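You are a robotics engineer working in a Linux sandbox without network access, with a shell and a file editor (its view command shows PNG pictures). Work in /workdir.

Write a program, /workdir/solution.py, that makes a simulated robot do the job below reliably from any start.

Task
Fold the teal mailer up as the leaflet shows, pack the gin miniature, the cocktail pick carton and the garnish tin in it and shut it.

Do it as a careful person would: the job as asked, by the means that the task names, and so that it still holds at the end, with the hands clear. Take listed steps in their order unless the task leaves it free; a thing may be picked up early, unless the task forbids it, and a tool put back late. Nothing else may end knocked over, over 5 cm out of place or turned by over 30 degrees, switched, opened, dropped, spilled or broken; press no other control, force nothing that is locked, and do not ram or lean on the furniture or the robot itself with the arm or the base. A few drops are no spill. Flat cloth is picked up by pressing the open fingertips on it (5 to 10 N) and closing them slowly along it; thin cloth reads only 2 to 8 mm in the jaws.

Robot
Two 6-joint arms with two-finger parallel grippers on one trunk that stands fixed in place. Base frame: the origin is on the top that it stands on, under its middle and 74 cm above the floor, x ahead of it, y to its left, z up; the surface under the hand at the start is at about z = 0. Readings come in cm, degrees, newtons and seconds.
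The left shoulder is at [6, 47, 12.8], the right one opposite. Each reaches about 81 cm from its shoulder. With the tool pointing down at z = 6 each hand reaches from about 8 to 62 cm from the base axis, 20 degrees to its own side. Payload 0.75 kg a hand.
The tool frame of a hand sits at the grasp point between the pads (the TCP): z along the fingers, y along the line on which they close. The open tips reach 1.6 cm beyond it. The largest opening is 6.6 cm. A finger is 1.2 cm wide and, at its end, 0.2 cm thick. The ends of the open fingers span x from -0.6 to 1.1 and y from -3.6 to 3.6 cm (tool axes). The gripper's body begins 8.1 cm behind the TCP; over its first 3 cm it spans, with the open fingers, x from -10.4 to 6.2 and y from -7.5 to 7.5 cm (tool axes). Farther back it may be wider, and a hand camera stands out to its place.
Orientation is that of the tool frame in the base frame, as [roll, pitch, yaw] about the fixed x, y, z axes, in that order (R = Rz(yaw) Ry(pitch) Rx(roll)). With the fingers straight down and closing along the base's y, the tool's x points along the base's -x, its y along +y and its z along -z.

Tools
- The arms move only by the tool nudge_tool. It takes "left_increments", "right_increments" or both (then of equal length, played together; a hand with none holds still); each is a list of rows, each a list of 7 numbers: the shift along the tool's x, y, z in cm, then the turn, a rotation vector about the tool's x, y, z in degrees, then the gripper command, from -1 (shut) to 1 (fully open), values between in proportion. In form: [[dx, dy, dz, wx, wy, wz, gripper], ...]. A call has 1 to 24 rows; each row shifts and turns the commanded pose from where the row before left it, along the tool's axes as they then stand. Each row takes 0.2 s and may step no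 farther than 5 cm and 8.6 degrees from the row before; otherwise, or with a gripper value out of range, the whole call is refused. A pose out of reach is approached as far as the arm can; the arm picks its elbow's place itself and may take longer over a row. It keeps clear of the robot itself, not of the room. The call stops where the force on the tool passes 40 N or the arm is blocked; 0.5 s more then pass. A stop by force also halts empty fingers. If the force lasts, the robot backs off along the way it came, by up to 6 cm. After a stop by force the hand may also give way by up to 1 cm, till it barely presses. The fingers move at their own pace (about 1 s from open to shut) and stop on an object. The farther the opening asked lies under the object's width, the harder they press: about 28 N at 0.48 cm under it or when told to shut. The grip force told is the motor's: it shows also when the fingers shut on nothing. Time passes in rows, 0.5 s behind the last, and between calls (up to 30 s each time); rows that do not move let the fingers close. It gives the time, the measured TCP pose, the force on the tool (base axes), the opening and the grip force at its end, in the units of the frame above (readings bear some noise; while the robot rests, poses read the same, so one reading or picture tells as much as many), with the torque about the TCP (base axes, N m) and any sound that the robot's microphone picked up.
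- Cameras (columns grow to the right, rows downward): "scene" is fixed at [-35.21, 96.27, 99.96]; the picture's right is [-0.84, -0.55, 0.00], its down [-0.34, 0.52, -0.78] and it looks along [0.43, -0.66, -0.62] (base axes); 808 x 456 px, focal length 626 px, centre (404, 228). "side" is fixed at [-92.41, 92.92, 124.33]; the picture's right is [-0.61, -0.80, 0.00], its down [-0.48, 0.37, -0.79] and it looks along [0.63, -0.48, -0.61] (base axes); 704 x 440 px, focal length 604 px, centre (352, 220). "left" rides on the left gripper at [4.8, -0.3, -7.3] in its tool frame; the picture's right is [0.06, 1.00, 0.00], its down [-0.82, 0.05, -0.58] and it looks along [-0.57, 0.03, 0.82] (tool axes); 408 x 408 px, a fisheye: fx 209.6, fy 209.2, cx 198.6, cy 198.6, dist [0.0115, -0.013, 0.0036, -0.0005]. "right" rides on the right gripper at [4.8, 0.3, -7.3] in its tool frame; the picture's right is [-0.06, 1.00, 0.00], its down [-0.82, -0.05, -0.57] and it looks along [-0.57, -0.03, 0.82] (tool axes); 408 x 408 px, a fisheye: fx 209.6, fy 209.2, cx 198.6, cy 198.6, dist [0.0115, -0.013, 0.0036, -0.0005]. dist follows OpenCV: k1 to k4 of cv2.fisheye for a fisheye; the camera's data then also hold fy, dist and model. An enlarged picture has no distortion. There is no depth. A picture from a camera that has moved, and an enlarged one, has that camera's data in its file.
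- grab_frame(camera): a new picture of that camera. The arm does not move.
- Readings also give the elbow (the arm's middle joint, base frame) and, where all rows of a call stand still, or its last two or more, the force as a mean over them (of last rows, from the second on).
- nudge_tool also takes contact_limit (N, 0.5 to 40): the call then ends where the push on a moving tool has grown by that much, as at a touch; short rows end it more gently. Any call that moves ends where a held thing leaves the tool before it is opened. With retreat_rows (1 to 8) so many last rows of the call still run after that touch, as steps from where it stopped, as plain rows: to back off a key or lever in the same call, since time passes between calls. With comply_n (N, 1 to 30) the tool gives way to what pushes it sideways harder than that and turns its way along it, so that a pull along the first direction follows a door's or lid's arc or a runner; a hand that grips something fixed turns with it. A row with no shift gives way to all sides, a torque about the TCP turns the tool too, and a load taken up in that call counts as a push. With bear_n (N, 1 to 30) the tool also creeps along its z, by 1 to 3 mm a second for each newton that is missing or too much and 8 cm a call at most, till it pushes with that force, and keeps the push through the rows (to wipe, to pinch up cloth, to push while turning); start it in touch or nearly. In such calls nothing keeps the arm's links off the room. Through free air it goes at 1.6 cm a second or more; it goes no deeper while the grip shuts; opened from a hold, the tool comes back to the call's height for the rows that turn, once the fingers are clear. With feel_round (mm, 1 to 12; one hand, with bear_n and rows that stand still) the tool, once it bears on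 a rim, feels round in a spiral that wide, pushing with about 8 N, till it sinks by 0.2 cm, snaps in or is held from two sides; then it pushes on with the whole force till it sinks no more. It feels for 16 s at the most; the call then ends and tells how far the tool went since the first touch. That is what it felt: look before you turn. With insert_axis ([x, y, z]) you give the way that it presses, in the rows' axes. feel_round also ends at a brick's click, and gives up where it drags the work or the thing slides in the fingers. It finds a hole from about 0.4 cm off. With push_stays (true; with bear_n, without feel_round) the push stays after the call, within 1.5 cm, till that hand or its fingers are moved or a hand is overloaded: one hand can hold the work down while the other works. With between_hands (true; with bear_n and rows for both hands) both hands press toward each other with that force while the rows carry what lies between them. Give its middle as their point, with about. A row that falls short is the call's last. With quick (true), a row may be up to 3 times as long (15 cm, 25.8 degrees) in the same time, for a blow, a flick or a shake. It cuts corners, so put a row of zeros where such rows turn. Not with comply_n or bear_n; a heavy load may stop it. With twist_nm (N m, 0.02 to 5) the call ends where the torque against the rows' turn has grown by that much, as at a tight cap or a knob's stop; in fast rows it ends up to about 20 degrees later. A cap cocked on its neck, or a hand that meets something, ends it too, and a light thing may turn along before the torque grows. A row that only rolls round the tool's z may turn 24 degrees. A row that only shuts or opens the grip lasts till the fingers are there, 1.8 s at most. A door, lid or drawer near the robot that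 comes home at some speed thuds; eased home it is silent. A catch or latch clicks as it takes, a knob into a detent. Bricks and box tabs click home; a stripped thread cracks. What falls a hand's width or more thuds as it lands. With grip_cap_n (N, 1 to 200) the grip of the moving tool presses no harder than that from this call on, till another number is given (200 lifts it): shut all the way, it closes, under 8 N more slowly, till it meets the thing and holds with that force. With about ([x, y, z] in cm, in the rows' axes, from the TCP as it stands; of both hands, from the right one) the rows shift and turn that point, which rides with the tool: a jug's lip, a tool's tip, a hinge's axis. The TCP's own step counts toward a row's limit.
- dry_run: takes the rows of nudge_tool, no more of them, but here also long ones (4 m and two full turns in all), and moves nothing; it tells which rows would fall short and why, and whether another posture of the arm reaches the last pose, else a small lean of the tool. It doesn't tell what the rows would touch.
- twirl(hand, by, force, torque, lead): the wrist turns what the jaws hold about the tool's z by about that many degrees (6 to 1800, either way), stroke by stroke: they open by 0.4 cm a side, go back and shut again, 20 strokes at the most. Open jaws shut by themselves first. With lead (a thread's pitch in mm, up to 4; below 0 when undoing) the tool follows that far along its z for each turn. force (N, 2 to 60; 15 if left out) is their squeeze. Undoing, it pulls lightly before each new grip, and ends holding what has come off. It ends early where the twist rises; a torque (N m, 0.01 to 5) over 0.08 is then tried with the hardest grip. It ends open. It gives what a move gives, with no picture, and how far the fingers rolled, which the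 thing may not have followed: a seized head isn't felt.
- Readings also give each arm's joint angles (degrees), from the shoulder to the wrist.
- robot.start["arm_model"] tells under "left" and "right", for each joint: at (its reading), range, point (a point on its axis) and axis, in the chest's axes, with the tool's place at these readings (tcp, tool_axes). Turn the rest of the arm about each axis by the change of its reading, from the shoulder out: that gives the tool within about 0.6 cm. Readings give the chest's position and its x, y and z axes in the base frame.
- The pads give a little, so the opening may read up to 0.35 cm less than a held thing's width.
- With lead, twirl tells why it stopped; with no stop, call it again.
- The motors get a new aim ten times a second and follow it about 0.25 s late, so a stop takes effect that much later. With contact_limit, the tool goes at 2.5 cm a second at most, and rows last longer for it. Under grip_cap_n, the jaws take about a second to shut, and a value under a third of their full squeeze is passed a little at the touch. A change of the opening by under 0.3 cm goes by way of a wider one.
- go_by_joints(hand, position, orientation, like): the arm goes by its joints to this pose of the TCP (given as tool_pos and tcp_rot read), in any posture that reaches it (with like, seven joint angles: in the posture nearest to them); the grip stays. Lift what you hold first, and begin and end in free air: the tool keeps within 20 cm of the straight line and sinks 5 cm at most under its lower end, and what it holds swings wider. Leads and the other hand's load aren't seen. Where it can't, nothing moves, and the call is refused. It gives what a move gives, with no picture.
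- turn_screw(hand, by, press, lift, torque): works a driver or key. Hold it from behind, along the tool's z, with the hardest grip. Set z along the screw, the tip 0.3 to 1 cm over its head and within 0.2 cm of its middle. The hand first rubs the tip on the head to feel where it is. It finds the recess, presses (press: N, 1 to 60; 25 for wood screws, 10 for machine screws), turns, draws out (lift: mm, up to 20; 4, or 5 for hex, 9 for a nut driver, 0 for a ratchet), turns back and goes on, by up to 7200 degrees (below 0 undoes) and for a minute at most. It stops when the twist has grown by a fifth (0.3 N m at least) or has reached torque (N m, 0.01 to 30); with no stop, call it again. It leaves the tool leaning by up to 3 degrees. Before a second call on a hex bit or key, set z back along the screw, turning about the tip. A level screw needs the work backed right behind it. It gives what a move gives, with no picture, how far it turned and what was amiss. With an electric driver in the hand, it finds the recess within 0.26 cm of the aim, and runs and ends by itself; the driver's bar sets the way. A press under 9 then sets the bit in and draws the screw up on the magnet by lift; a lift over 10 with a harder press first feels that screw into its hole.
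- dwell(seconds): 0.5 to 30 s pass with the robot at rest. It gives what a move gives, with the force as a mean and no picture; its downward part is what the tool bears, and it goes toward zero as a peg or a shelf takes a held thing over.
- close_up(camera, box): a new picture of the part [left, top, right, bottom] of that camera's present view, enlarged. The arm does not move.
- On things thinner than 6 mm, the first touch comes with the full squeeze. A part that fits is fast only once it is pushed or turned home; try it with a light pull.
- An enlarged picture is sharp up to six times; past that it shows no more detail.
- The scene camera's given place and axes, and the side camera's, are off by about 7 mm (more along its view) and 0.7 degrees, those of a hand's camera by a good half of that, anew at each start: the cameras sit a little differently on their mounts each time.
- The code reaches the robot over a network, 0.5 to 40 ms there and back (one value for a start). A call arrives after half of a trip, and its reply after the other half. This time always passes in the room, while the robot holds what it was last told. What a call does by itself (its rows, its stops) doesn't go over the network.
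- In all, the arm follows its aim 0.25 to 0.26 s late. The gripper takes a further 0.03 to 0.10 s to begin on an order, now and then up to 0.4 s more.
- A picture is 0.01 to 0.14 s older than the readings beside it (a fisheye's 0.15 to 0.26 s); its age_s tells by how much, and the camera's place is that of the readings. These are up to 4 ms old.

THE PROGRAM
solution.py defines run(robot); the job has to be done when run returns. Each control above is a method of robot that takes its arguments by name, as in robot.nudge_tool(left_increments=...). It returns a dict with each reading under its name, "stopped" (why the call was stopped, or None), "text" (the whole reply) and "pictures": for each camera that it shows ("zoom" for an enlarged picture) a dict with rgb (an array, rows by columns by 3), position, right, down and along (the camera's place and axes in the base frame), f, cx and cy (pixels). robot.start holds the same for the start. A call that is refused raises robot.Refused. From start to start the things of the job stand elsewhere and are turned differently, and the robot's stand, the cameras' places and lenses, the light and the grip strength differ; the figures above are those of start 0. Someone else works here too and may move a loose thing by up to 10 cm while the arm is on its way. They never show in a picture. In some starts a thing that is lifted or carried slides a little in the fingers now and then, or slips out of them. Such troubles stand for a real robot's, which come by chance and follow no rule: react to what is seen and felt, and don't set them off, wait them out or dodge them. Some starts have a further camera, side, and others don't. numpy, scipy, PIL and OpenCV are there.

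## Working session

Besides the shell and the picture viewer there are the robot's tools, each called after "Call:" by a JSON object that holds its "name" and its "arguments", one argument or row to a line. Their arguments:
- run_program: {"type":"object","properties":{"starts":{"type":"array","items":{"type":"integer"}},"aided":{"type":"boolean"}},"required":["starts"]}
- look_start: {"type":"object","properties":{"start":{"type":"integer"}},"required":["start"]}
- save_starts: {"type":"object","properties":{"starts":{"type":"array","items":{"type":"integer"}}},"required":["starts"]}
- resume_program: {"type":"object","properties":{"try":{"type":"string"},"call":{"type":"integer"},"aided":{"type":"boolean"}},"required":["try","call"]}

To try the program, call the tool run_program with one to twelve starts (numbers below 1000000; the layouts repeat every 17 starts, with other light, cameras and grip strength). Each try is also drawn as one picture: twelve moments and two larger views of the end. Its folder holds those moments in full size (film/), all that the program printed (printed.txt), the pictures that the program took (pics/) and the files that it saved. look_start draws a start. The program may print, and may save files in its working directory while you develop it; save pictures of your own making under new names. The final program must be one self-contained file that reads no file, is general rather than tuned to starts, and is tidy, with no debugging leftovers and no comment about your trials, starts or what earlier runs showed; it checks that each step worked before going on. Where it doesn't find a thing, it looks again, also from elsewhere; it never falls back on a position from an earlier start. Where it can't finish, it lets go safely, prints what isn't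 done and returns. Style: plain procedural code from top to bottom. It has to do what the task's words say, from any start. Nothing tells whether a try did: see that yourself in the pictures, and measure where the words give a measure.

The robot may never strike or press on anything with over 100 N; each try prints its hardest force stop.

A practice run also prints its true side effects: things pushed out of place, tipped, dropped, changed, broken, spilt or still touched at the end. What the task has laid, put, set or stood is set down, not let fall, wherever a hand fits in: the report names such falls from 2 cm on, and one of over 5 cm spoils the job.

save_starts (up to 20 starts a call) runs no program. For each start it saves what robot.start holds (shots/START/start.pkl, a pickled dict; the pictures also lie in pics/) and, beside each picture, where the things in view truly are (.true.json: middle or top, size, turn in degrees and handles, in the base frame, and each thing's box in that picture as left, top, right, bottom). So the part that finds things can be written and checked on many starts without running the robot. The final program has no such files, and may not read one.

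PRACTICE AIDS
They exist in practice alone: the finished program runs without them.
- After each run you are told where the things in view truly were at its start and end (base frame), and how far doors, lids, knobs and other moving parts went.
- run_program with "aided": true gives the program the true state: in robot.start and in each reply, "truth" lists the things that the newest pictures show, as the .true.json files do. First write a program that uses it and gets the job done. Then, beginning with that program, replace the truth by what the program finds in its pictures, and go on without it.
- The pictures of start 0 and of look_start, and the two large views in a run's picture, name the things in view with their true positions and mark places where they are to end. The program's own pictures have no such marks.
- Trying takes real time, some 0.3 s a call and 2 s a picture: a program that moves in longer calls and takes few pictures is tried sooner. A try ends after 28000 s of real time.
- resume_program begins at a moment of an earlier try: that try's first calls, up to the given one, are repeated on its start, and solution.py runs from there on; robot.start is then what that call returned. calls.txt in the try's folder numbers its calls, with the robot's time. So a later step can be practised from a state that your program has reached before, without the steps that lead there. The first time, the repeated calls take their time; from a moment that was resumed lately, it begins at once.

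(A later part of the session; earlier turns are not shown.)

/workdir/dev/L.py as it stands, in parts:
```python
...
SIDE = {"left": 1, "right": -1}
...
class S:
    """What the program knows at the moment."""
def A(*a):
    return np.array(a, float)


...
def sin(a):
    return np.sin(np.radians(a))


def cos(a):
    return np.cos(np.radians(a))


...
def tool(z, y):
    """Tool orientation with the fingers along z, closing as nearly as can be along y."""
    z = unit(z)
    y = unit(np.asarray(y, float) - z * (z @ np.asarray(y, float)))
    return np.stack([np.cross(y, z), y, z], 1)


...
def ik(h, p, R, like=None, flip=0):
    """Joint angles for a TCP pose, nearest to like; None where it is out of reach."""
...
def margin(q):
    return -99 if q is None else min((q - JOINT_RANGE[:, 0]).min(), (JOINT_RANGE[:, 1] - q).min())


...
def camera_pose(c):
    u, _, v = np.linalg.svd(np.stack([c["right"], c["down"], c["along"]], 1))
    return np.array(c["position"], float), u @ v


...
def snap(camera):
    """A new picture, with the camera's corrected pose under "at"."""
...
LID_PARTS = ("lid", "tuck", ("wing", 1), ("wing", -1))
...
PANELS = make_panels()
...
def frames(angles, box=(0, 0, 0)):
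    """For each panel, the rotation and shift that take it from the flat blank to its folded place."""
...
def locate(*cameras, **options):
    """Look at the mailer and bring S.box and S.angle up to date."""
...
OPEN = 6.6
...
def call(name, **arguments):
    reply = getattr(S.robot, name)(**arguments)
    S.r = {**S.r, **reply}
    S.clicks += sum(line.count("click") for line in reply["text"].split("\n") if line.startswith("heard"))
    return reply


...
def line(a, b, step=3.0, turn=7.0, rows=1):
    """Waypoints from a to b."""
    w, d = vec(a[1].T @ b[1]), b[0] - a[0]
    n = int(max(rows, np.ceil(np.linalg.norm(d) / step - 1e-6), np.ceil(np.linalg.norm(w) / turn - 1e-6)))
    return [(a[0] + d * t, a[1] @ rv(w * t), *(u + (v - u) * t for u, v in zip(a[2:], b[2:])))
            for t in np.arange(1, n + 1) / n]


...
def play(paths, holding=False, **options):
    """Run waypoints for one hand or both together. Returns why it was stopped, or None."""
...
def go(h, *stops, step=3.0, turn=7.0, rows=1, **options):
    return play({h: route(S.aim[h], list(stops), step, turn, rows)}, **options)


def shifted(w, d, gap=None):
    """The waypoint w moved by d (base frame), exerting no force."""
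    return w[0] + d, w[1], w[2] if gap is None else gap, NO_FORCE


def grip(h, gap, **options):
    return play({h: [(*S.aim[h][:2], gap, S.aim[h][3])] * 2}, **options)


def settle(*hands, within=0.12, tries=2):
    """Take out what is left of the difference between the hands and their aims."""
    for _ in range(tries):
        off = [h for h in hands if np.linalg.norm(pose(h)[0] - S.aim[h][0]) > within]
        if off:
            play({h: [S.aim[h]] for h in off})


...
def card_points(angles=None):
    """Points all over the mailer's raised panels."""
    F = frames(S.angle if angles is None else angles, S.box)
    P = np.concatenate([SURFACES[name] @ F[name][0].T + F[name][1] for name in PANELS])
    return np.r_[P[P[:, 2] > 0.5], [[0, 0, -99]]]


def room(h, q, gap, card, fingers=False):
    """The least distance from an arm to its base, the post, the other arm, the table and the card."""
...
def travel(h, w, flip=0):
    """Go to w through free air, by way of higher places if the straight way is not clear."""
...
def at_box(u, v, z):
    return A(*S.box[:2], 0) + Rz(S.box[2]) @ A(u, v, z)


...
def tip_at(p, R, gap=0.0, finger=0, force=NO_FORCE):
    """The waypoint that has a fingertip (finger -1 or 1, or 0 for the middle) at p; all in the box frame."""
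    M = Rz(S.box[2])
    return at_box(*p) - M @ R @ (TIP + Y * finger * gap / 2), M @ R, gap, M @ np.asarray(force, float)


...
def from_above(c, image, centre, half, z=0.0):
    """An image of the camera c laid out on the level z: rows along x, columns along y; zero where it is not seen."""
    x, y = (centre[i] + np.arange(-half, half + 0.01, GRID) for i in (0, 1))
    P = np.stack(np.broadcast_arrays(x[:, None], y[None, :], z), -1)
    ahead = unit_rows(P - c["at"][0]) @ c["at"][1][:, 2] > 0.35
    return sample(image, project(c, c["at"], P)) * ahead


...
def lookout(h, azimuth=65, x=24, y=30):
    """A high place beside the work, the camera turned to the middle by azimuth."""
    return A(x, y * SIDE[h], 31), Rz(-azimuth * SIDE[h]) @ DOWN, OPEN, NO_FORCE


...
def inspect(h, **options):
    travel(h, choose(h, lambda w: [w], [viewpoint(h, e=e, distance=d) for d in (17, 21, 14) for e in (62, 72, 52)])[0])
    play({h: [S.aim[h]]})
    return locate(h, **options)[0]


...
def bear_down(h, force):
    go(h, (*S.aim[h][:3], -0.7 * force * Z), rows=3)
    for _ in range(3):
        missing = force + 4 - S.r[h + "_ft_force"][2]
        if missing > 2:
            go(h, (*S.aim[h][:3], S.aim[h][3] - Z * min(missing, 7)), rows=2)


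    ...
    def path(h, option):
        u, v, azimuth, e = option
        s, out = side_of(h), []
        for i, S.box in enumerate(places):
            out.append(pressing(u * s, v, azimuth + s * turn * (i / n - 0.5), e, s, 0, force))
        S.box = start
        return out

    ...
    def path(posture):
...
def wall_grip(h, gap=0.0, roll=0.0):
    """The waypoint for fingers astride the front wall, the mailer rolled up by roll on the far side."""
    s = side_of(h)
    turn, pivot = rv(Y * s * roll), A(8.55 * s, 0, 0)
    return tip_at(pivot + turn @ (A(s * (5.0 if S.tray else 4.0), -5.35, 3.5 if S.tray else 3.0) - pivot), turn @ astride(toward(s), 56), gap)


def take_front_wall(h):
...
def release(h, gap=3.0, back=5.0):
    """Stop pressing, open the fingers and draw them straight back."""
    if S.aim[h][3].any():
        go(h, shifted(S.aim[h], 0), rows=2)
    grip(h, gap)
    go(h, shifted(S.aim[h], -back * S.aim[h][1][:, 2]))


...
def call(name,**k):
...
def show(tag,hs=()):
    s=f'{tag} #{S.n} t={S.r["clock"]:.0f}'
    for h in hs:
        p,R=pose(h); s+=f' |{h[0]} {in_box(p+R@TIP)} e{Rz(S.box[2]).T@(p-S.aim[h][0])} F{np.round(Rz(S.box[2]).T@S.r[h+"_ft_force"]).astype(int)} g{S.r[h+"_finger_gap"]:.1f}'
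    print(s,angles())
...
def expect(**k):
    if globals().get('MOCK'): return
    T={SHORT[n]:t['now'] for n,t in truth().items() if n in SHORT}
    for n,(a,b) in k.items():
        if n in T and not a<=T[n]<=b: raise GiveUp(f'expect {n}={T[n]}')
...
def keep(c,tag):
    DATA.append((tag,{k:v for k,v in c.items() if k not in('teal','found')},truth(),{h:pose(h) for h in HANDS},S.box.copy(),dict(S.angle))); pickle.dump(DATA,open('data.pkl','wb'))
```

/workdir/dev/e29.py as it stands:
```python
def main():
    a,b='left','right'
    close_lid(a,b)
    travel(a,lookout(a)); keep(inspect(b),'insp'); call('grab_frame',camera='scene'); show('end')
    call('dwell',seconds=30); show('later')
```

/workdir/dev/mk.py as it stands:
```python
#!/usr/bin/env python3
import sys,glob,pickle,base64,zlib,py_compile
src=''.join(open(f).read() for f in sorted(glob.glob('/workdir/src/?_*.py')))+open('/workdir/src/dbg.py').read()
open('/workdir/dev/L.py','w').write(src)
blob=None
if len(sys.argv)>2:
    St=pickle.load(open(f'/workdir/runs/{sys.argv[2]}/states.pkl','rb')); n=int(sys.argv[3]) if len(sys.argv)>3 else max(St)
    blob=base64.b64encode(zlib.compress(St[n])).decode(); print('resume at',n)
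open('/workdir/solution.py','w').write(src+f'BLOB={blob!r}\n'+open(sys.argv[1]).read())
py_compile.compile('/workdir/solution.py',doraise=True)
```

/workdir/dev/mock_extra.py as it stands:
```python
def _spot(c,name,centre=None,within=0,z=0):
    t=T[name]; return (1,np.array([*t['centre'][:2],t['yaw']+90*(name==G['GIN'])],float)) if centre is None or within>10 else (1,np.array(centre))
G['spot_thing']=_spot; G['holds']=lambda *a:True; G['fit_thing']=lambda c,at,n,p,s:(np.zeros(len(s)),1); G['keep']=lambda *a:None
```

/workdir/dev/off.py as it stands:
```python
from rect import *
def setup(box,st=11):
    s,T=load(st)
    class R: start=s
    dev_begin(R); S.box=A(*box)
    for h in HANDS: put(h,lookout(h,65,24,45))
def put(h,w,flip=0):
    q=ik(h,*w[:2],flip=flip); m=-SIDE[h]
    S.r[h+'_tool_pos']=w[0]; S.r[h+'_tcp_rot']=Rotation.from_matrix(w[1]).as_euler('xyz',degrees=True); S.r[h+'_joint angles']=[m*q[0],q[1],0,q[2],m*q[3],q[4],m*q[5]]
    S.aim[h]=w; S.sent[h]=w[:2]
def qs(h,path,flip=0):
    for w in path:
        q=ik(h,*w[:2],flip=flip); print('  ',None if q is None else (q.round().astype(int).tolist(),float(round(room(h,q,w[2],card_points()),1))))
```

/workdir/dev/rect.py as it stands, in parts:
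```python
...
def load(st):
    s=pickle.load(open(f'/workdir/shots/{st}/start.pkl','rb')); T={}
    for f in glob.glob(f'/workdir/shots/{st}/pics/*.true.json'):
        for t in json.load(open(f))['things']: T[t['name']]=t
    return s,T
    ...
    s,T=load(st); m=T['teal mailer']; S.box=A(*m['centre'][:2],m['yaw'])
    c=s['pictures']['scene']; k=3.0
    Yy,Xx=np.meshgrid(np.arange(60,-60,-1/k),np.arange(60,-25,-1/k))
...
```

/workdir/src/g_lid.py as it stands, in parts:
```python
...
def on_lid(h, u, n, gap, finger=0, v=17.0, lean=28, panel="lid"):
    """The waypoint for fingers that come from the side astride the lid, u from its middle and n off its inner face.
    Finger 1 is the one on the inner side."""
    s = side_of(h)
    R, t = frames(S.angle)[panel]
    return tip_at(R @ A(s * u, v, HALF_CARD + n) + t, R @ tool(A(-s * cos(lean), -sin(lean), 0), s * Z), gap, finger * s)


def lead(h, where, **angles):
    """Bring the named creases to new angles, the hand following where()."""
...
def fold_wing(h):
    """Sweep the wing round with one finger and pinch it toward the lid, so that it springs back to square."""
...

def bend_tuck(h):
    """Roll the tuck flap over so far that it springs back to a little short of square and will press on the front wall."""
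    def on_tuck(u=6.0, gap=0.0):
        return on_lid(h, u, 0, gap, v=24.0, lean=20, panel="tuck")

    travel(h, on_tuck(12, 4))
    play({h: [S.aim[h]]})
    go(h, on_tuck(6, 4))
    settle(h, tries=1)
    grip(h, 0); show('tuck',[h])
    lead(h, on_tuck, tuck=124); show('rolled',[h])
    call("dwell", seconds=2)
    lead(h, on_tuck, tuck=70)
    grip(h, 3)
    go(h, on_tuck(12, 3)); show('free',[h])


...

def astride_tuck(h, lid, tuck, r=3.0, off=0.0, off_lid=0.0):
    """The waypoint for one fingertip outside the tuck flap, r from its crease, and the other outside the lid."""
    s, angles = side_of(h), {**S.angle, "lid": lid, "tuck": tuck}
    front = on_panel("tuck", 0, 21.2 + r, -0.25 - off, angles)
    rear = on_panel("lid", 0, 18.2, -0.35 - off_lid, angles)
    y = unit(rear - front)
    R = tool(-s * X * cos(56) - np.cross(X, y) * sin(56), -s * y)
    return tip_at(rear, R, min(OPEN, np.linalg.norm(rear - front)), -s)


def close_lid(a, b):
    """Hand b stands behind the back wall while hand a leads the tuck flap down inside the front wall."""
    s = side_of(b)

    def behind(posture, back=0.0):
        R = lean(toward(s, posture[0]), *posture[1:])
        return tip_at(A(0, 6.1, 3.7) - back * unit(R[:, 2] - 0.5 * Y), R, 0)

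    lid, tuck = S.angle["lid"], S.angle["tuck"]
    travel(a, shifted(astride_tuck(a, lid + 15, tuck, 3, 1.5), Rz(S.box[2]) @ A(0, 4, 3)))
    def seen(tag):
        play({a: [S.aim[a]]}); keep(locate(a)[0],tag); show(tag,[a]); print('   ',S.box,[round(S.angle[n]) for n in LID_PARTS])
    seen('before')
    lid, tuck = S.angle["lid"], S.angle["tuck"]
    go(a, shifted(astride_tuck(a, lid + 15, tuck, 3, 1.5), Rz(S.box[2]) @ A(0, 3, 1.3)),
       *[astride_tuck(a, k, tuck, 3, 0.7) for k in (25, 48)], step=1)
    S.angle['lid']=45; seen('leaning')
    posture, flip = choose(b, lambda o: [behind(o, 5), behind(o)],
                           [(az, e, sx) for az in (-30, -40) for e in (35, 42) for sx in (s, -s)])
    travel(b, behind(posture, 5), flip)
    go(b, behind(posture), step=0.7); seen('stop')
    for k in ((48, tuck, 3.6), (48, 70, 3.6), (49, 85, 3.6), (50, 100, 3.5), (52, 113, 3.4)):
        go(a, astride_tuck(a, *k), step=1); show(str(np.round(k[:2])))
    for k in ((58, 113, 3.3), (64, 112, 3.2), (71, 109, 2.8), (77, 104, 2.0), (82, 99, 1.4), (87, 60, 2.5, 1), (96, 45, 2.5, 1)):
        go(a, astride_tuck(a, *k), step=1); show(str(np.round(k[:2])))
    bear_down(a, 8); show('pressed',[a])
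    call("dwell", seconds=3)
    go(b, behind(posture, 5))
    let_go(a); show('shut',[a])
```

```bash
cd /workdir; python3 dev/mk.py dev/e29.py >/dev/null; cat > dev/p6.py <<'E'
from off import *
for X0 in (23,27,31):
  setup((X0,0,90)); S.tray=True
  S.angle={n:90 for n in PANELS if n!='floor'}; S.angle['back']=85
  h='left'; put('right',wall_grip('right'))
  for ln,u in ((55,2.5),(65,3.5)):
   for Lend in (-10,-25,-40):
    for sg in (1,-1):
     for flip in (0,1):
      out=[]
      for k in np.linspace(0,1,6):
        S.angle.update(lid=-8+(Lend+8)*k,tuck=126*k)
        R,t=frames(S.angle)['tuck']
        w=tip_at(R@A(u,24.2,0.08)+t,R@tool(A(-cos(ln),-sin(ln),0),sg*Z),0); q=ik(h,*w[:2],flip=flip)
        out.append((q,None if q is None else room(h,q,0,card_points())))
      if all(q is not None for q,_ in out):
        m=min(margin(q) for q,_ in out); q4=min(abs(q[4]) for q,_ in out); jump_=max(np.abs(a[0]-b[0]).max() for a,b in zip(out,out[1:])); r=min(r for _,r in out)
        if m>0 and jump_<100: print(X0,ln,Lend,sg,flip,'margin',round(m),'q4',round(q4),'jump',round(jump_),'room',np.round([r for _,r in out],1))
E
cd dev; python3 p6.py
```

```text
23 55 -10 1 0 margin 20 q4 40 jump 39 room [ 4.2  4.5  4.5  2.5  1.5 -1.9]
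23 55 -10 -1 0 margin 1 q4 39 jump 39 room [ 4.9  5.9  5.9  4.2  2.9 -1.6]
23 55 -25 1 0 margin 29 q4 40 jump 34 room [ 4.2  4.5  4.5  3.6  0.5 -0.2]
23 55 -25 -1 0 margin 1 q4 39 jump 35 room [ 4.9  5.9  5.9  5.6  3.8 -0.1]
23 55 -40 1 0 margin 40 q4 40 jump 30 room [4.2 4.5 4.5 4.5 1.3 0.8]
23 55 -40 -1 0 margin 1 q4 39 jump 30 room [4.9 5.9 5.9 5.8 4.1 1.3]
23 65 -10 1 0 margin 13 q4 54 jump 33 room [ 3.7  5.5  5.5  1.2  0.1 -1.9]
23 65 -25 1 0 margin 22 q4 54 jump 29 room [ 3.7  5.5  5.5  2.5 -1.1 -0.3]
23 65 -40 1 0 margin 32 q4 54 jump 25 room [ 3.7  5.5  5.5  4.5 -0.  -0.5]
27 55 -10 1 0 margin 18 q4 39 jump 35 room [ 4.5  4.5  4.5  2.5  1.5 -1.9]
27 55 -10 -1 0 margin 12 q4 38 jump 35 room [ 5.9  5.9  5.9  4.2  2.9 -1.6]
27 55 -25 1 0 margin 27 q4 39 jump 31 room [ 4.5  4.5  4.5  3.6  0.5 -0.2]
27 55 -25 -1 0 margin 12 q4 38 jump 31 room [ 5.9  5.9  5.9  5.6  3.8 -0.1]
27 55 -40 1 0 margin 36 q4 39 jump 27 room [4.5 4.5 4.5 4.5 1.3 0.8]
27 55 -40 -1 0 margin 12 q4 38 jump 28 room [5.9 5.9 5.9 5.8 4.1 1.3]
27 65 -10 1 0 margin 10 q4 53 jump 31 room [ 5.5  5.5  5.5  1.2  0.1 -1.9]
27 65 -10 -1 0 margin 8 q4 52 jump 31 room [ 6.5  6.5  6.5  3.5  2.8 -2.1]
27 65 -25 1 0 margin 19 q4 53 jump 27 room [ 5.5  5.5  5.5  2.5 -1.1 -0.3]
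27 65 -25 -1 0 margin 8 q4 52 jump 28 room [ 6.5  6.5  6.5  5.   3.1 -0.3]
27 65 -40 1 0 margin 28 q4 53 jump 24 room [ 5.5  5.5  5.5  4.5 -0.  -0.5]
27 65 -40 -1 0 margin 8 q4 52 jump 24 room [6.5 6.5 6.5 6.5 4.6 1.4]
31 55 -10 1 0 margin 16 q4 40 jump 30 room [ 4.5  4.5  4.5  2.5  1.5 -1.9]
31 55 -10 -1 0 margin 16 q4 39 jump 30 room [ 5.9  5.9  5.9  4.2  2.9 -1.6]
31 55 -25 1 0 margin 24 q4 40 jump 27 room [ 4.5  4.5  4.5  3.6  0.5 -0.2]
31 55 -25 -1 0 margin 22 q4 39 jump 27 room [ 5.9  5.9  5.9  5.6  3.8 -0.1]
31 55 -40 1 0 margin 33 q4 40 jump 24 room [4.5 4.5 4.5 4.5 1.3 0.8]
31 55 -40 -1 0 margin 22 q4 39 jump 24 room [5.9 5.9 5.9 5.8 4.1 1.3]
31 65 -10 1 0 margin 8 q4 53 jump 28 room [ 5.5  5.5  5.5  1.2  0.1 -1.9]
31 65 -10 -1 0 margin 8 q4 52 jump 28 room [ 6.5  6.5  6.5  3.5  2.8 -2.1]
31 65 -25 1 0 margin 15 q4 53 jump 25 room [ 5.5  5.5  5.5  2.5 -1.1 -0.3]
31 65 -25 -1 0 margin 15 q4 52 jump 25 room [ 6.5  6.5  6.5  5.   3.1 -0.3]
31 65 -40 1 0 margin 24 q4 53 jump 22 room [ 5.5  5.5  5.5  4.5 -0.  -0.5]
31 65 -40 -1 0 margin 15 q4 52 jump 22 room [6.5 6.5 6.5 6.5 4.6 1.4]
```

```bash
cd /workdir; python3 - <<'E'
s=open('src/g_lid.py').read()
i=s.index('def bend_tuck'); j=s.index('def astride_tuck')
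s=s[:i]+'''def fold_wings(a, b):
    """Each hand in turn holds the lid while the other folds a wing. Hand a stays on the lid's corner."""
    travel(b, on_lid(b, 15, 0, 5), 1)
    go(b, on_lid(b, 6, 0, 5), step=2)
    grip(b, 0)
    lead(b, lambda: on_lid(b, 6, 0, 0), lid=-5)
    travel(a, on_lid(a, 16, -2.6, OPEN, 1), 1)
    fold_wing(a); show('wing a',[a])
    go(a, on_lid(a, 12, 0, 2.4, v=24.6), on_lid(a, 5, 0, 2.4, v=20.4))
    grip(a, 0); show('corner',[a])
    grip(b, 5)
    go(b, on_lid(b, 15, 0, 5))
    fold_wing(b); show('wing b',[b])
    go(b, shifted(S.aim[b], A(0, 6 * SIDE[b], 6)))
    lead(a, lambda: on_lid(a, 5, 0, 0, v=20.4), lid=-18)
    grip(a, 2.4)
    go(a, on_lid(a, 12, 0, 2.4, v=24.6)); show('wings',[a])


def bend_tuck(a, b):
    """Roll the tuck flap over so far that it springs back to a little short of square and will press on the front wall."""
    def on_tuck(gap=0.0, out=0.0):
        return on_lid(a, 2.5 + out * cos(55), 0, gap, v=23.9 + out * sin(55), lean=55, panel="tuck")

    take_front_wall(b)
    bear_down(b, 12); show('wall',[b])
    travel(a, on_tuck(5, 5.5))
    play({a: [S.aim[a]]})
    go(a, on_tuck(5))
    settle(a, tries=1)
    grip(a, 0); show('tuck',[a])
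    lead(a, on_tuck, lid=-38, tuck=128); show('rolled',[a])
    call("dwell", seconds=2)
    lead(a, on_tuck, lid=22, tuck=70); show('forward',[a])
    lead(a, on_tuck, lid=2)
    grip(a, 3)
    go(a, on_tuck(3, 5.5)); show('free',[a])
    release(b)


'''+s[j:]
s=s.replace("for k in (25, 48)], step=1)","for k in (25, 40)], step=1)").replace("S.angle['lid']=45","S.angle['lid']=37; S.box=A(*at_box(0,-0.6,0)[:2],S.box[2])")
s=s.replace("""((48, tuck, 3.6), (48, 70, 3.6), (49, 85, 3.6), (50, 100, 3.5), (52, 113, 3.4))""","""((42, tuck, 3.5), (44, 85, 3.5), (46, 100, 3.5), (50, 114, 3.4))""")
s=s.replace("    for k in ((58, 113","    play({a:[S.aim[a]]}); keep(snap(a),'bent')\n    for k in ((58, 113")
open('src/g_lid.py','w').write(s)
E
cat > dev/e33.py <<'E'
def main():
    a,b='left','right'
    go(b, shifted(S.aim[b], A(0, 6 * SIDE[b], 6))); S.angle['wing',-1]=94
    lead(a, lambda: on_lid(a, 5, 0, 0, v=20.4), lid=-18)
    grip(a, 2.4)
    go(a, on_lid(a, 12, 0, 2.4, v=24.6)); show('wings',[a])
    bend_tuck(a,b); expect(T=(60,85))
    keep(inspect(b),'insp'); print(S.box,[round(S.angle[n]) for n in LID_PARTS if n in S.angle]); show('seen')
    close_lid(a,b)
    travel(a,lookout(a)); S.angle.update(lid=95,tuck=85); keep(inspect(b),'insp'); call('grab_frame',camera='scene'); show('end')
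E
python3 dev/mk.py dev/e33.py 046_start6 392; python3 dev/mock.py 6 | tail -12
```

```text
resume at 392
   !! 394 {'left': ('LIMIT/SING', array([ -73.,   -9.,  139., -154.,   12., -177.]))}
   !! 395 {'left': ('LIMIT/SING', array([ -73.,   -8.,  138., -153.,   12., -177.]))}
   !! 396 {'left': ('LIMIT/SING', array([-71., -30., 147., -96.,   5., 126.]))}
   !! 407 {'left': ('LIMIT/SING', array([-72., -27., 144., -90.,   8., 119.]))}
[26.56 -0.06 89.73] [2, 70, 94, 94]
    [26.56 -0.06 89.73] [2, 70, 94, 94]
    [27.16 -0.06 89.73] [37, 70, 94, 94]
    [27.16 -0.06 89.73] [37, 70, 94, 94]
mock ok t= 114 calls 464
```

```bash
cd /workdir; for f in src/g_lid.py dev/e33.py; do python3 - $f <<'E'
import sys
s=open(sys.argv[1]).read()
s=s.replace("    lead(a, lambda: on_lid(a, 5, 0, 0, v=20.4), lid=-18)\n","")
s=s.replace("    go(a, on_lid(a, 12, 0, 2.4, v=24.6)); show('wings',[a])\n","    go(a, on_lid(a, 12, 0, 2.4, v=24.6))\n    S.angle[\"lid\"] = -16; show('wings',[a])\n")
s=s.replace("    play({a: [S.aim[a]]})\n    go(a, on_tuck(5))","    play({a: [S.aim[a]]})\n    keep(locate(a)[0],'tuck'); print(S.box,[round(S.angle.get(n,0)) for n in LID_PARTS])\n    go(a, on_tuck(5, 5.5), on_tuck(5))")
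open(sys.argv[1],'w').write(s)
E
done; python3 dev/mk.py dev/e33.py 046_start6 392; python3 dev/mock.py 6 | tail -12
```

```text
resume at 392
[26.56 -0.06 89.73] [-16, 0, 94, 94]
[26.56 -0.06 89.73] [2, 70, 94, 94]
    [26.56 -0.06 89.73] [2, 70, 94, 94]
    [27.16 -0.06 89.73] [37, 70, 94, 94]
    [27.16 -0.06 89.73] [37, 70, 94, 94]
mock ok t= 110 calls 464
```

Call:
{"name": "resume_program", "arguments": {
  "try": "046_start6",
  "call": 392,
  "aided": true
}}

```text
start 6: the program ran to its end; ended at 720 s after 70 calls; force stops 0; side effects: none; picture: runs/055_start6/film.png
truly, at the start (base frame, cm): teal mailer middle [23.4, 2.9, 0.1], turned 109.0 degrees; gin miniature middle [10.7, -24.0, 1.0], turned 2.0 degrees; teal mailer inside top [23.0, 2.7, 0.2], turned 109.0 degrees; cocktail pick carton middle [4.9, 20.5, 0.9], turned -161.0 degrees; garnish tin middle [26.8, 31.4, 0.9], turned -58.0 degrees; teal mailer left outer wall middle [27.0, -7.8, 0.1], turned to -0.0 degrees (shut 90.0, open 0.0); teal mailer left front ear middle [34.2, -4.7, 0.1], turned to -0.0 degrees (shut 90.0, open 0.0); teal mailer front wall middle [30.9, 5.4, 0.1], turned to 0.0 degrees (shut 90.0, open 0.0); teal mailer left wall top middle [27.9, -10.6, 0.1], turned to 0.0 degrees (shut 90.0, open 0.0); teal mailer left inner wall middle [28.8, -13.4, 0.1], turned to 0.0 degrees (shut 90.0, open 0.0); teal mailer left back ear middle [19.3, -9.8, 0.1], turned to 0.0 degrees (shut 90.0, open 0.0); teal mailer back wall middle [15.7, 0.3, 0.1], turned to -0.0 degrees (shut 90.0, open 0.0); teal mailer right front ear middle [27.4, 15.5, 0.1], turned to -0.0 degrees (shut 90.0, open 0.0); teal mailer right outer wall middle [19.7, 13.6, 0.1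], turned to -0.0 degrees (shut 90.0, open 0.0); teal mailer left lid wing middle [11.2, -11.6, 0.1], turned to 0.0 degrees (shut 90.0, open 0.0); teal mailer lid middle [8.2, -2.3, 0.1], turned to -0.0 degrees (shut 90.0, open 0.0)
truly, at the end (base frame, cm): teal mailer middle [28.8, -0.4, 0.1], turned 84.0 degrees; gin miniature middle [28.1, -3.5, 1.2], turned -96.0 degrees; teal mailer inside top [28.4, -0.4, 0.2], turned 84.0 degrees; cocktail pick carton middle [28.4, 2.7, 1.1], turned 173.0 degrees; garnish tin middle [28.1, 2.9, 2.8], turned -2.0 degrees; teal mailer left wall top middle [27.9, -8.7, 5.5], turned to 88.4 degrees (shut 90.0, open 0.0); teal mailer left lid wing middle [27.5, -7.9, 3.3], turned to 93.5 degrees (shut 90.0, open 0.0); teal mailer left inner wall middle [27.9, -8.4, 2.9], turned to 90.9 degrees (shut 90.0, open 0.0); teal mailer left outer wall middle [27.9, -9.0, 2.8], turned to 89.5 degrees (shut 90.0, open 0.0); teal mailer lid middle [28.2, -0.3, 5.3], turned to 96.8 degrees (shut 90.0, open 0.0); teal mailer left front ear middle [30.9, -9.0, 2.7], turned to 89.5 degrees (shut 90.0, open 0.0); teal mailer back wall middle [23.3, 0.2, 2.8], turned to 85.5 degrees (shut 90.0, open 0.0); teal mailer tuck flap middle [33.7, -0.9, 2.7], turned to 82.1 degrees (shut 90.0, open 0.0); teal mailer front wall middle [34.1, -1.0, 2.8], turned to 89.7 degrees (shut 90.0, open 0.0); teal mailer right wall top middle [29.7, 7.9, 5.5], turned to 92.3 degrees (shut 90.0, open 0.0); teal mailer right lid wing middle [29.2, 7.4, 3.3], turned to 88.9 degrees (shut 90.0, open 0.0)
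truly, parts that move: teal mailer left outer wall turns from 90 (shut) to 0 (open) degrees: -0 at the start, -0 to 89.5 on the way, 89.5 at the end; teal mailer left front ear turns from 90 (shut) to 0 (open) degrees: -0 at the start, -0 to 89.5 on the way, 89.5 at the end; teal mailer front wall turns from 90 (shut) to 0 (open) degrees: 0 at the start, 0 to 90.1 on the way, 89.7 at the end; teal mailer left wall top turns from 90 (shut) to 0 (open) degrees: 0 at the start, 0 to 88.4 on the way, 88.4 at the end; teal mailer left inner wall turns from 90 (shut) to 0 (open) degrees: 0 at the start, 0 to 90.9 on the way, 90.9 at the end; teal mailer left back ear turns from 90 (shut) to 0 (open) degrees: 0 at the start, 0 to 89.4 on the way, 89.4 at the end; teal mailer back wall turns from 90 (shut) to 0 (open) degrees: -0 at the start, -0 to 85.5 on the way, 85.5 at the end; teal mailer right front ear turns from 90 (shut) to 0 (open) degrees: -0 at the start, -0 to 89.5 on the way, 89.5 at the end
#395 t=602 |l [11.71  7.81 18.9 ] e[-0.3  -0.08 -0.24] F[-6 -2  0] g2.4 L=-20 lw=94 rw=91 M[27.4, -0.3, 0.1]y88t0
wall #405 t=613 |r [-5.03 -5.37  3.53] e[-0.03 -0.01  0.03] F[-8  6 17] g0.1 B=85 lw=94 rw=91 M[27.4, -0.3, 0.1]y88t0
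[26.73 -0.67 88.74] [-21, 0, 95, 92]
tuck #412 t=622 |l [ 2.45 11.25 17.23] e[-0.06 -0.08 -0.14] F[-7 -1  0] g0.1 B=85 L=-20 lw=94 rw=91 M[27.4, -0.3, 0.1]y88t0
rolled #413 t=626 |l [ 2.47 10.12 13.54] e[-0.04  0.08  0.1 ] F[1 2 4] g0.1 B=85 L=-37 T=129 lw=94 rw=88 M[27.4, -0.2, 0.1]y87t0
forward #415 t=632 |l [ 2.27 -0.11 15.67] e[-0.23  0.09  0.14] F[3 5 7] g0.1 B=85 L=23 T=72 lw=94 rw=88 M[27.5, -0.2, 0.1]y87t0
free #418 t=637 |l [ 5.77 -0.72 18.23] e[ 0.11 -0.13 -0.38] F[ 6  8 -1] g3.0 B=85 L=2 T=72 lw=94 rw=88 M[27.5, -0.2, 0.1]y87t0
[27.04  0.   88.28] [0, 77, 95, 93]
seen #425 t=648 L=2 T=72 lw=94 rw=88 M[27.5, -0.2, 0.1]y87t0
before #429 t=657 |l [ 0.02  6.34 18.36] e[-0.14  0.03  0.16] F[ 8  1 -1] g6.1 B=85 L=2 T=72 lw=94 rw=88 M[27.5, -0.2, 0.1]y87t0
    [26.7  -0.2  87.89] [1, 70, 95, 97]
leaning #432 t=661 |l [ 0.11 -0.35 12.76] e[ 0.05  0.05 -0.09] F[ 0 -1 -4] g5.7 B=85 L=38 T=72 lw=94 rw=88 M[28.0, -0.3, 0.1]y87t0
    [27.26 -0.27 87.01] [37, 70, 95, 100]
stop #438 t=681 |l [ 0.   -0.31 12.81] e[ 0.01  0.03 -0.04] F[-2  1  5] g5.7 B=85 L=37 T=72 lw=94 rw=88 M[28.0, -0.3, 0.1]y87t0
    [27.33 -0.21 87.42] [36, 75, 95, 100]
[42. 70.] #439 t=682 B=85 L=44 T=72 lw=94 rw=88 M[28.0, -0.3, 0.1]y87t0
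[44 85] #440 t=683 B=85 L=47 T=82 lw=94 rw=88 M[28.0, -0.3, 0.1]y87t0
[ 46 100] #441 t=684 B=85 L=48 T=98 lw=94 rw=88 M[28.0, -0.3, 0.1]y87t0
[ 50 114] #442 t=685 B=85 L=52 T=112 lw=94 rw=88 M[28.0, -0.3, 0.1]y87t0
[ 58 113] #445 t=686 B=85 L=59 T=114 lw=94 rw=88 M[28.0, -0.3, 0.1]y87t0
[ 64 112] #446 t=688 B=85 L=66 T=113 lw=94 rw=88 M[28.0, -0.3, 0.1]y86t0
[ 71 109] #447 t=689 B=85 L=72 T=114 lw=94 rw=88 M[28.3, -0.3, 0.1]y87t0
[ 77 104] #448 t=690 B=85 L=78 T=108 lw=94 rw=88 M[28.0, -0.3, 0.1]y87t0
[82 99] #449 t=692 B=85 L=83 T=96 lw=94 rw=88 M[28.0, -0.4, 0.1]y87t0
[87 60] #450 t=692 B=85 L=88 T=90 lw=94 rw=89 M[28.6, -0.3, 0.1]y85t0
[96 45] #451 t=694 B=86 L=97 T=82 lw=94 rw=89 M[28.8, -0.4, 0.1]y84t0
pressed #452 t=695 |l [-0.12 -4.53  5.01] e[-0.11 -0.    0.17] F[-4 -3 11] g5.8 B=86 L=97 T=82 lw=94 rw=89 M[28.8, -0.4, 0.1]y84t0
shut #455 t=701 |l [ 0.05 -4.43  9.48] e[ 0.04  0.12 -0.35] F[-1  0 -4] g5.7 B=86 L=97 T=82 lw=94 rw=89 M[28.8, -0.4, 0.1]y84t0
end #462 t=720 B=86 L=97 T=82 lw=94 rw=89 M[28.8, -0.4, 0.1]y84t0
```

```bash
cd /workdir; cat dev/rect.py | head -30; python3 - <<'E'
import sys; sys.path.insert(0,'dev')
from rect import *
from PIL import Image
ims=[]
for st in (0,1):
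    s,T=load(st); print({k:(v.get('centre'),v.get('size'),v.get('yaw')) for k,v in T.items() if 'teal mailer ' not in k})
    c=dict(s['pictures']['scene']); c['at']=camera_pose(c)
    top=np.stack([from_above(c,c['rgb'][...,k].astype(np.float32),(20,0),70) for k in range(3)],-1).astype(np.uint8)[::-1,::-1]
    top=cv2.resize(top,None,fx=456/281,fy=456/281)
    for x in range(-40,81,20):
        y=int((90-x)/140*456); cv2.line(top,(0,y),(12,y),(255,255,0)); cv2.putText(top,str(x),(14,y+4),0,0.4,(255,255,0))
    ims.append(np.hstack([c['rgb'],top]))
Image.fromarray(np.vstack(ims)).save('pics/l01.png')
E
```

```text
import sys; sys.path.insert(0,'/workdir/dev')
from L import *
import json,glob
from PIL import Image
def load(st):
    s=pickle.load(open(f'/workdir/shots/{st}/start.pkl','rb')); T={}
    for f in glob.glob(f'/workdir/shots/{st}/pics/*.true.json'):
        for t in json.load(open(f))['things']: T[t['name']]=t
    return s,T
if __name__=='__main__':
  ims=[]
  for st in range(17):
    s,T=load(st); m=T['teal mailer']; S.box=A(*m['centre'][:2],m['yaw'])
    c=s['pictures']['scene']; k=3.0
    Yy,Xx=np.meshgrid(np.arange(60,-60,-1/k),np.arange(60,-25,-1/k))
    P=np.stack([Xx,Yy,0*Xx],-1)
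    px=project(c,camera_pose(c),P).astype(np.float32)-.5
    im=cv2.remap(c['rgb'],px[...,0],px[...,1],cv2.INTER_LINEAR)
    def pp(p): return (int((60-p[1])*k),int((60-p[0])*k))
    for n in PANELS: cv2.polylines(im,[np.array([pp(at_box(*p,0)) for p in PANELS[n][3]])],True,(255,255,0))
    for n,col in(('gin miniature',(0,255,0)),('cocktail pick carton',(255,60,60)),('garnish tin',(255,255,255))):
        if n in T:
            t=T[n]; cv2.polylines(im,[np.array([pp(A(*t['centre'])+Rz(t['yaw'])@A(a*t['size'][0]/2,b*t['size'][1]/2,0)) for a,b in((1,1),(1,-1),(-1,-1),(-1,1))])],True,col)
    cv2.circle(im,pp(A(0,0,0)),int(4*k),(255,0,0))
    for h in HANDS: cv2.circle(im,pp(shoulder(h)),int(11*k),(255,0,255))
    cv2.putText(im,str(st),(5,20),0,.7,(255,255,255),2)
    ims.append(im)
    print(st,[n for n in T if not n.startswith('teal')and n not in('gin miniature','cocktail pick carton','garnish tin')],[ (n[:3],T[n]['centre'][:2]) for n in ('gin miniature','cocktail pick carton','garnish tin') if n in T])
  ims+= [ims[0]*0]*3
  Image.fromarray(np.vstack([np.hstack(ims[i*4:i*4+4]) for i in range(5)])).save('/workdir/pics/m.png')
{'teal mailer': ([15.7, -13.0, 0.1], [17.1, 10.7, 0.2], -91.0), 'gin miniature': ([1.9, 22.0, 1.0], [4.6, 9.1, 2.0], -172.0), 'cocktail pick carton': ([25.9, -45.3, 0.9], [9.0, 4.0, 1.7], -161.0), 'garnish tin': ([25.8, -33.7, 0.9], [5.4, 5.4, 1.8], -36.0)}
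{'teal mailer': ([10.6, -20.3, 0.1], [17.1, 10.7, 0.2], -71.0), 'gin miniature': ([2.7, 14.6, 1.0], [4.6, 9.1, 2.0], -138.0), 'cocktail pick carton': ([23.4, -37.0, 1.0], [9.0, 4.0, 1.7], 16.0), 'garnish tin': ([23.6, -52.0, 0.9], [5.4, 5.4, 1.8], 48.0), 'leaflet': ([50.4, -20.1, 13.3], [42.0, 19.3, 26.5], -74.0)}
```

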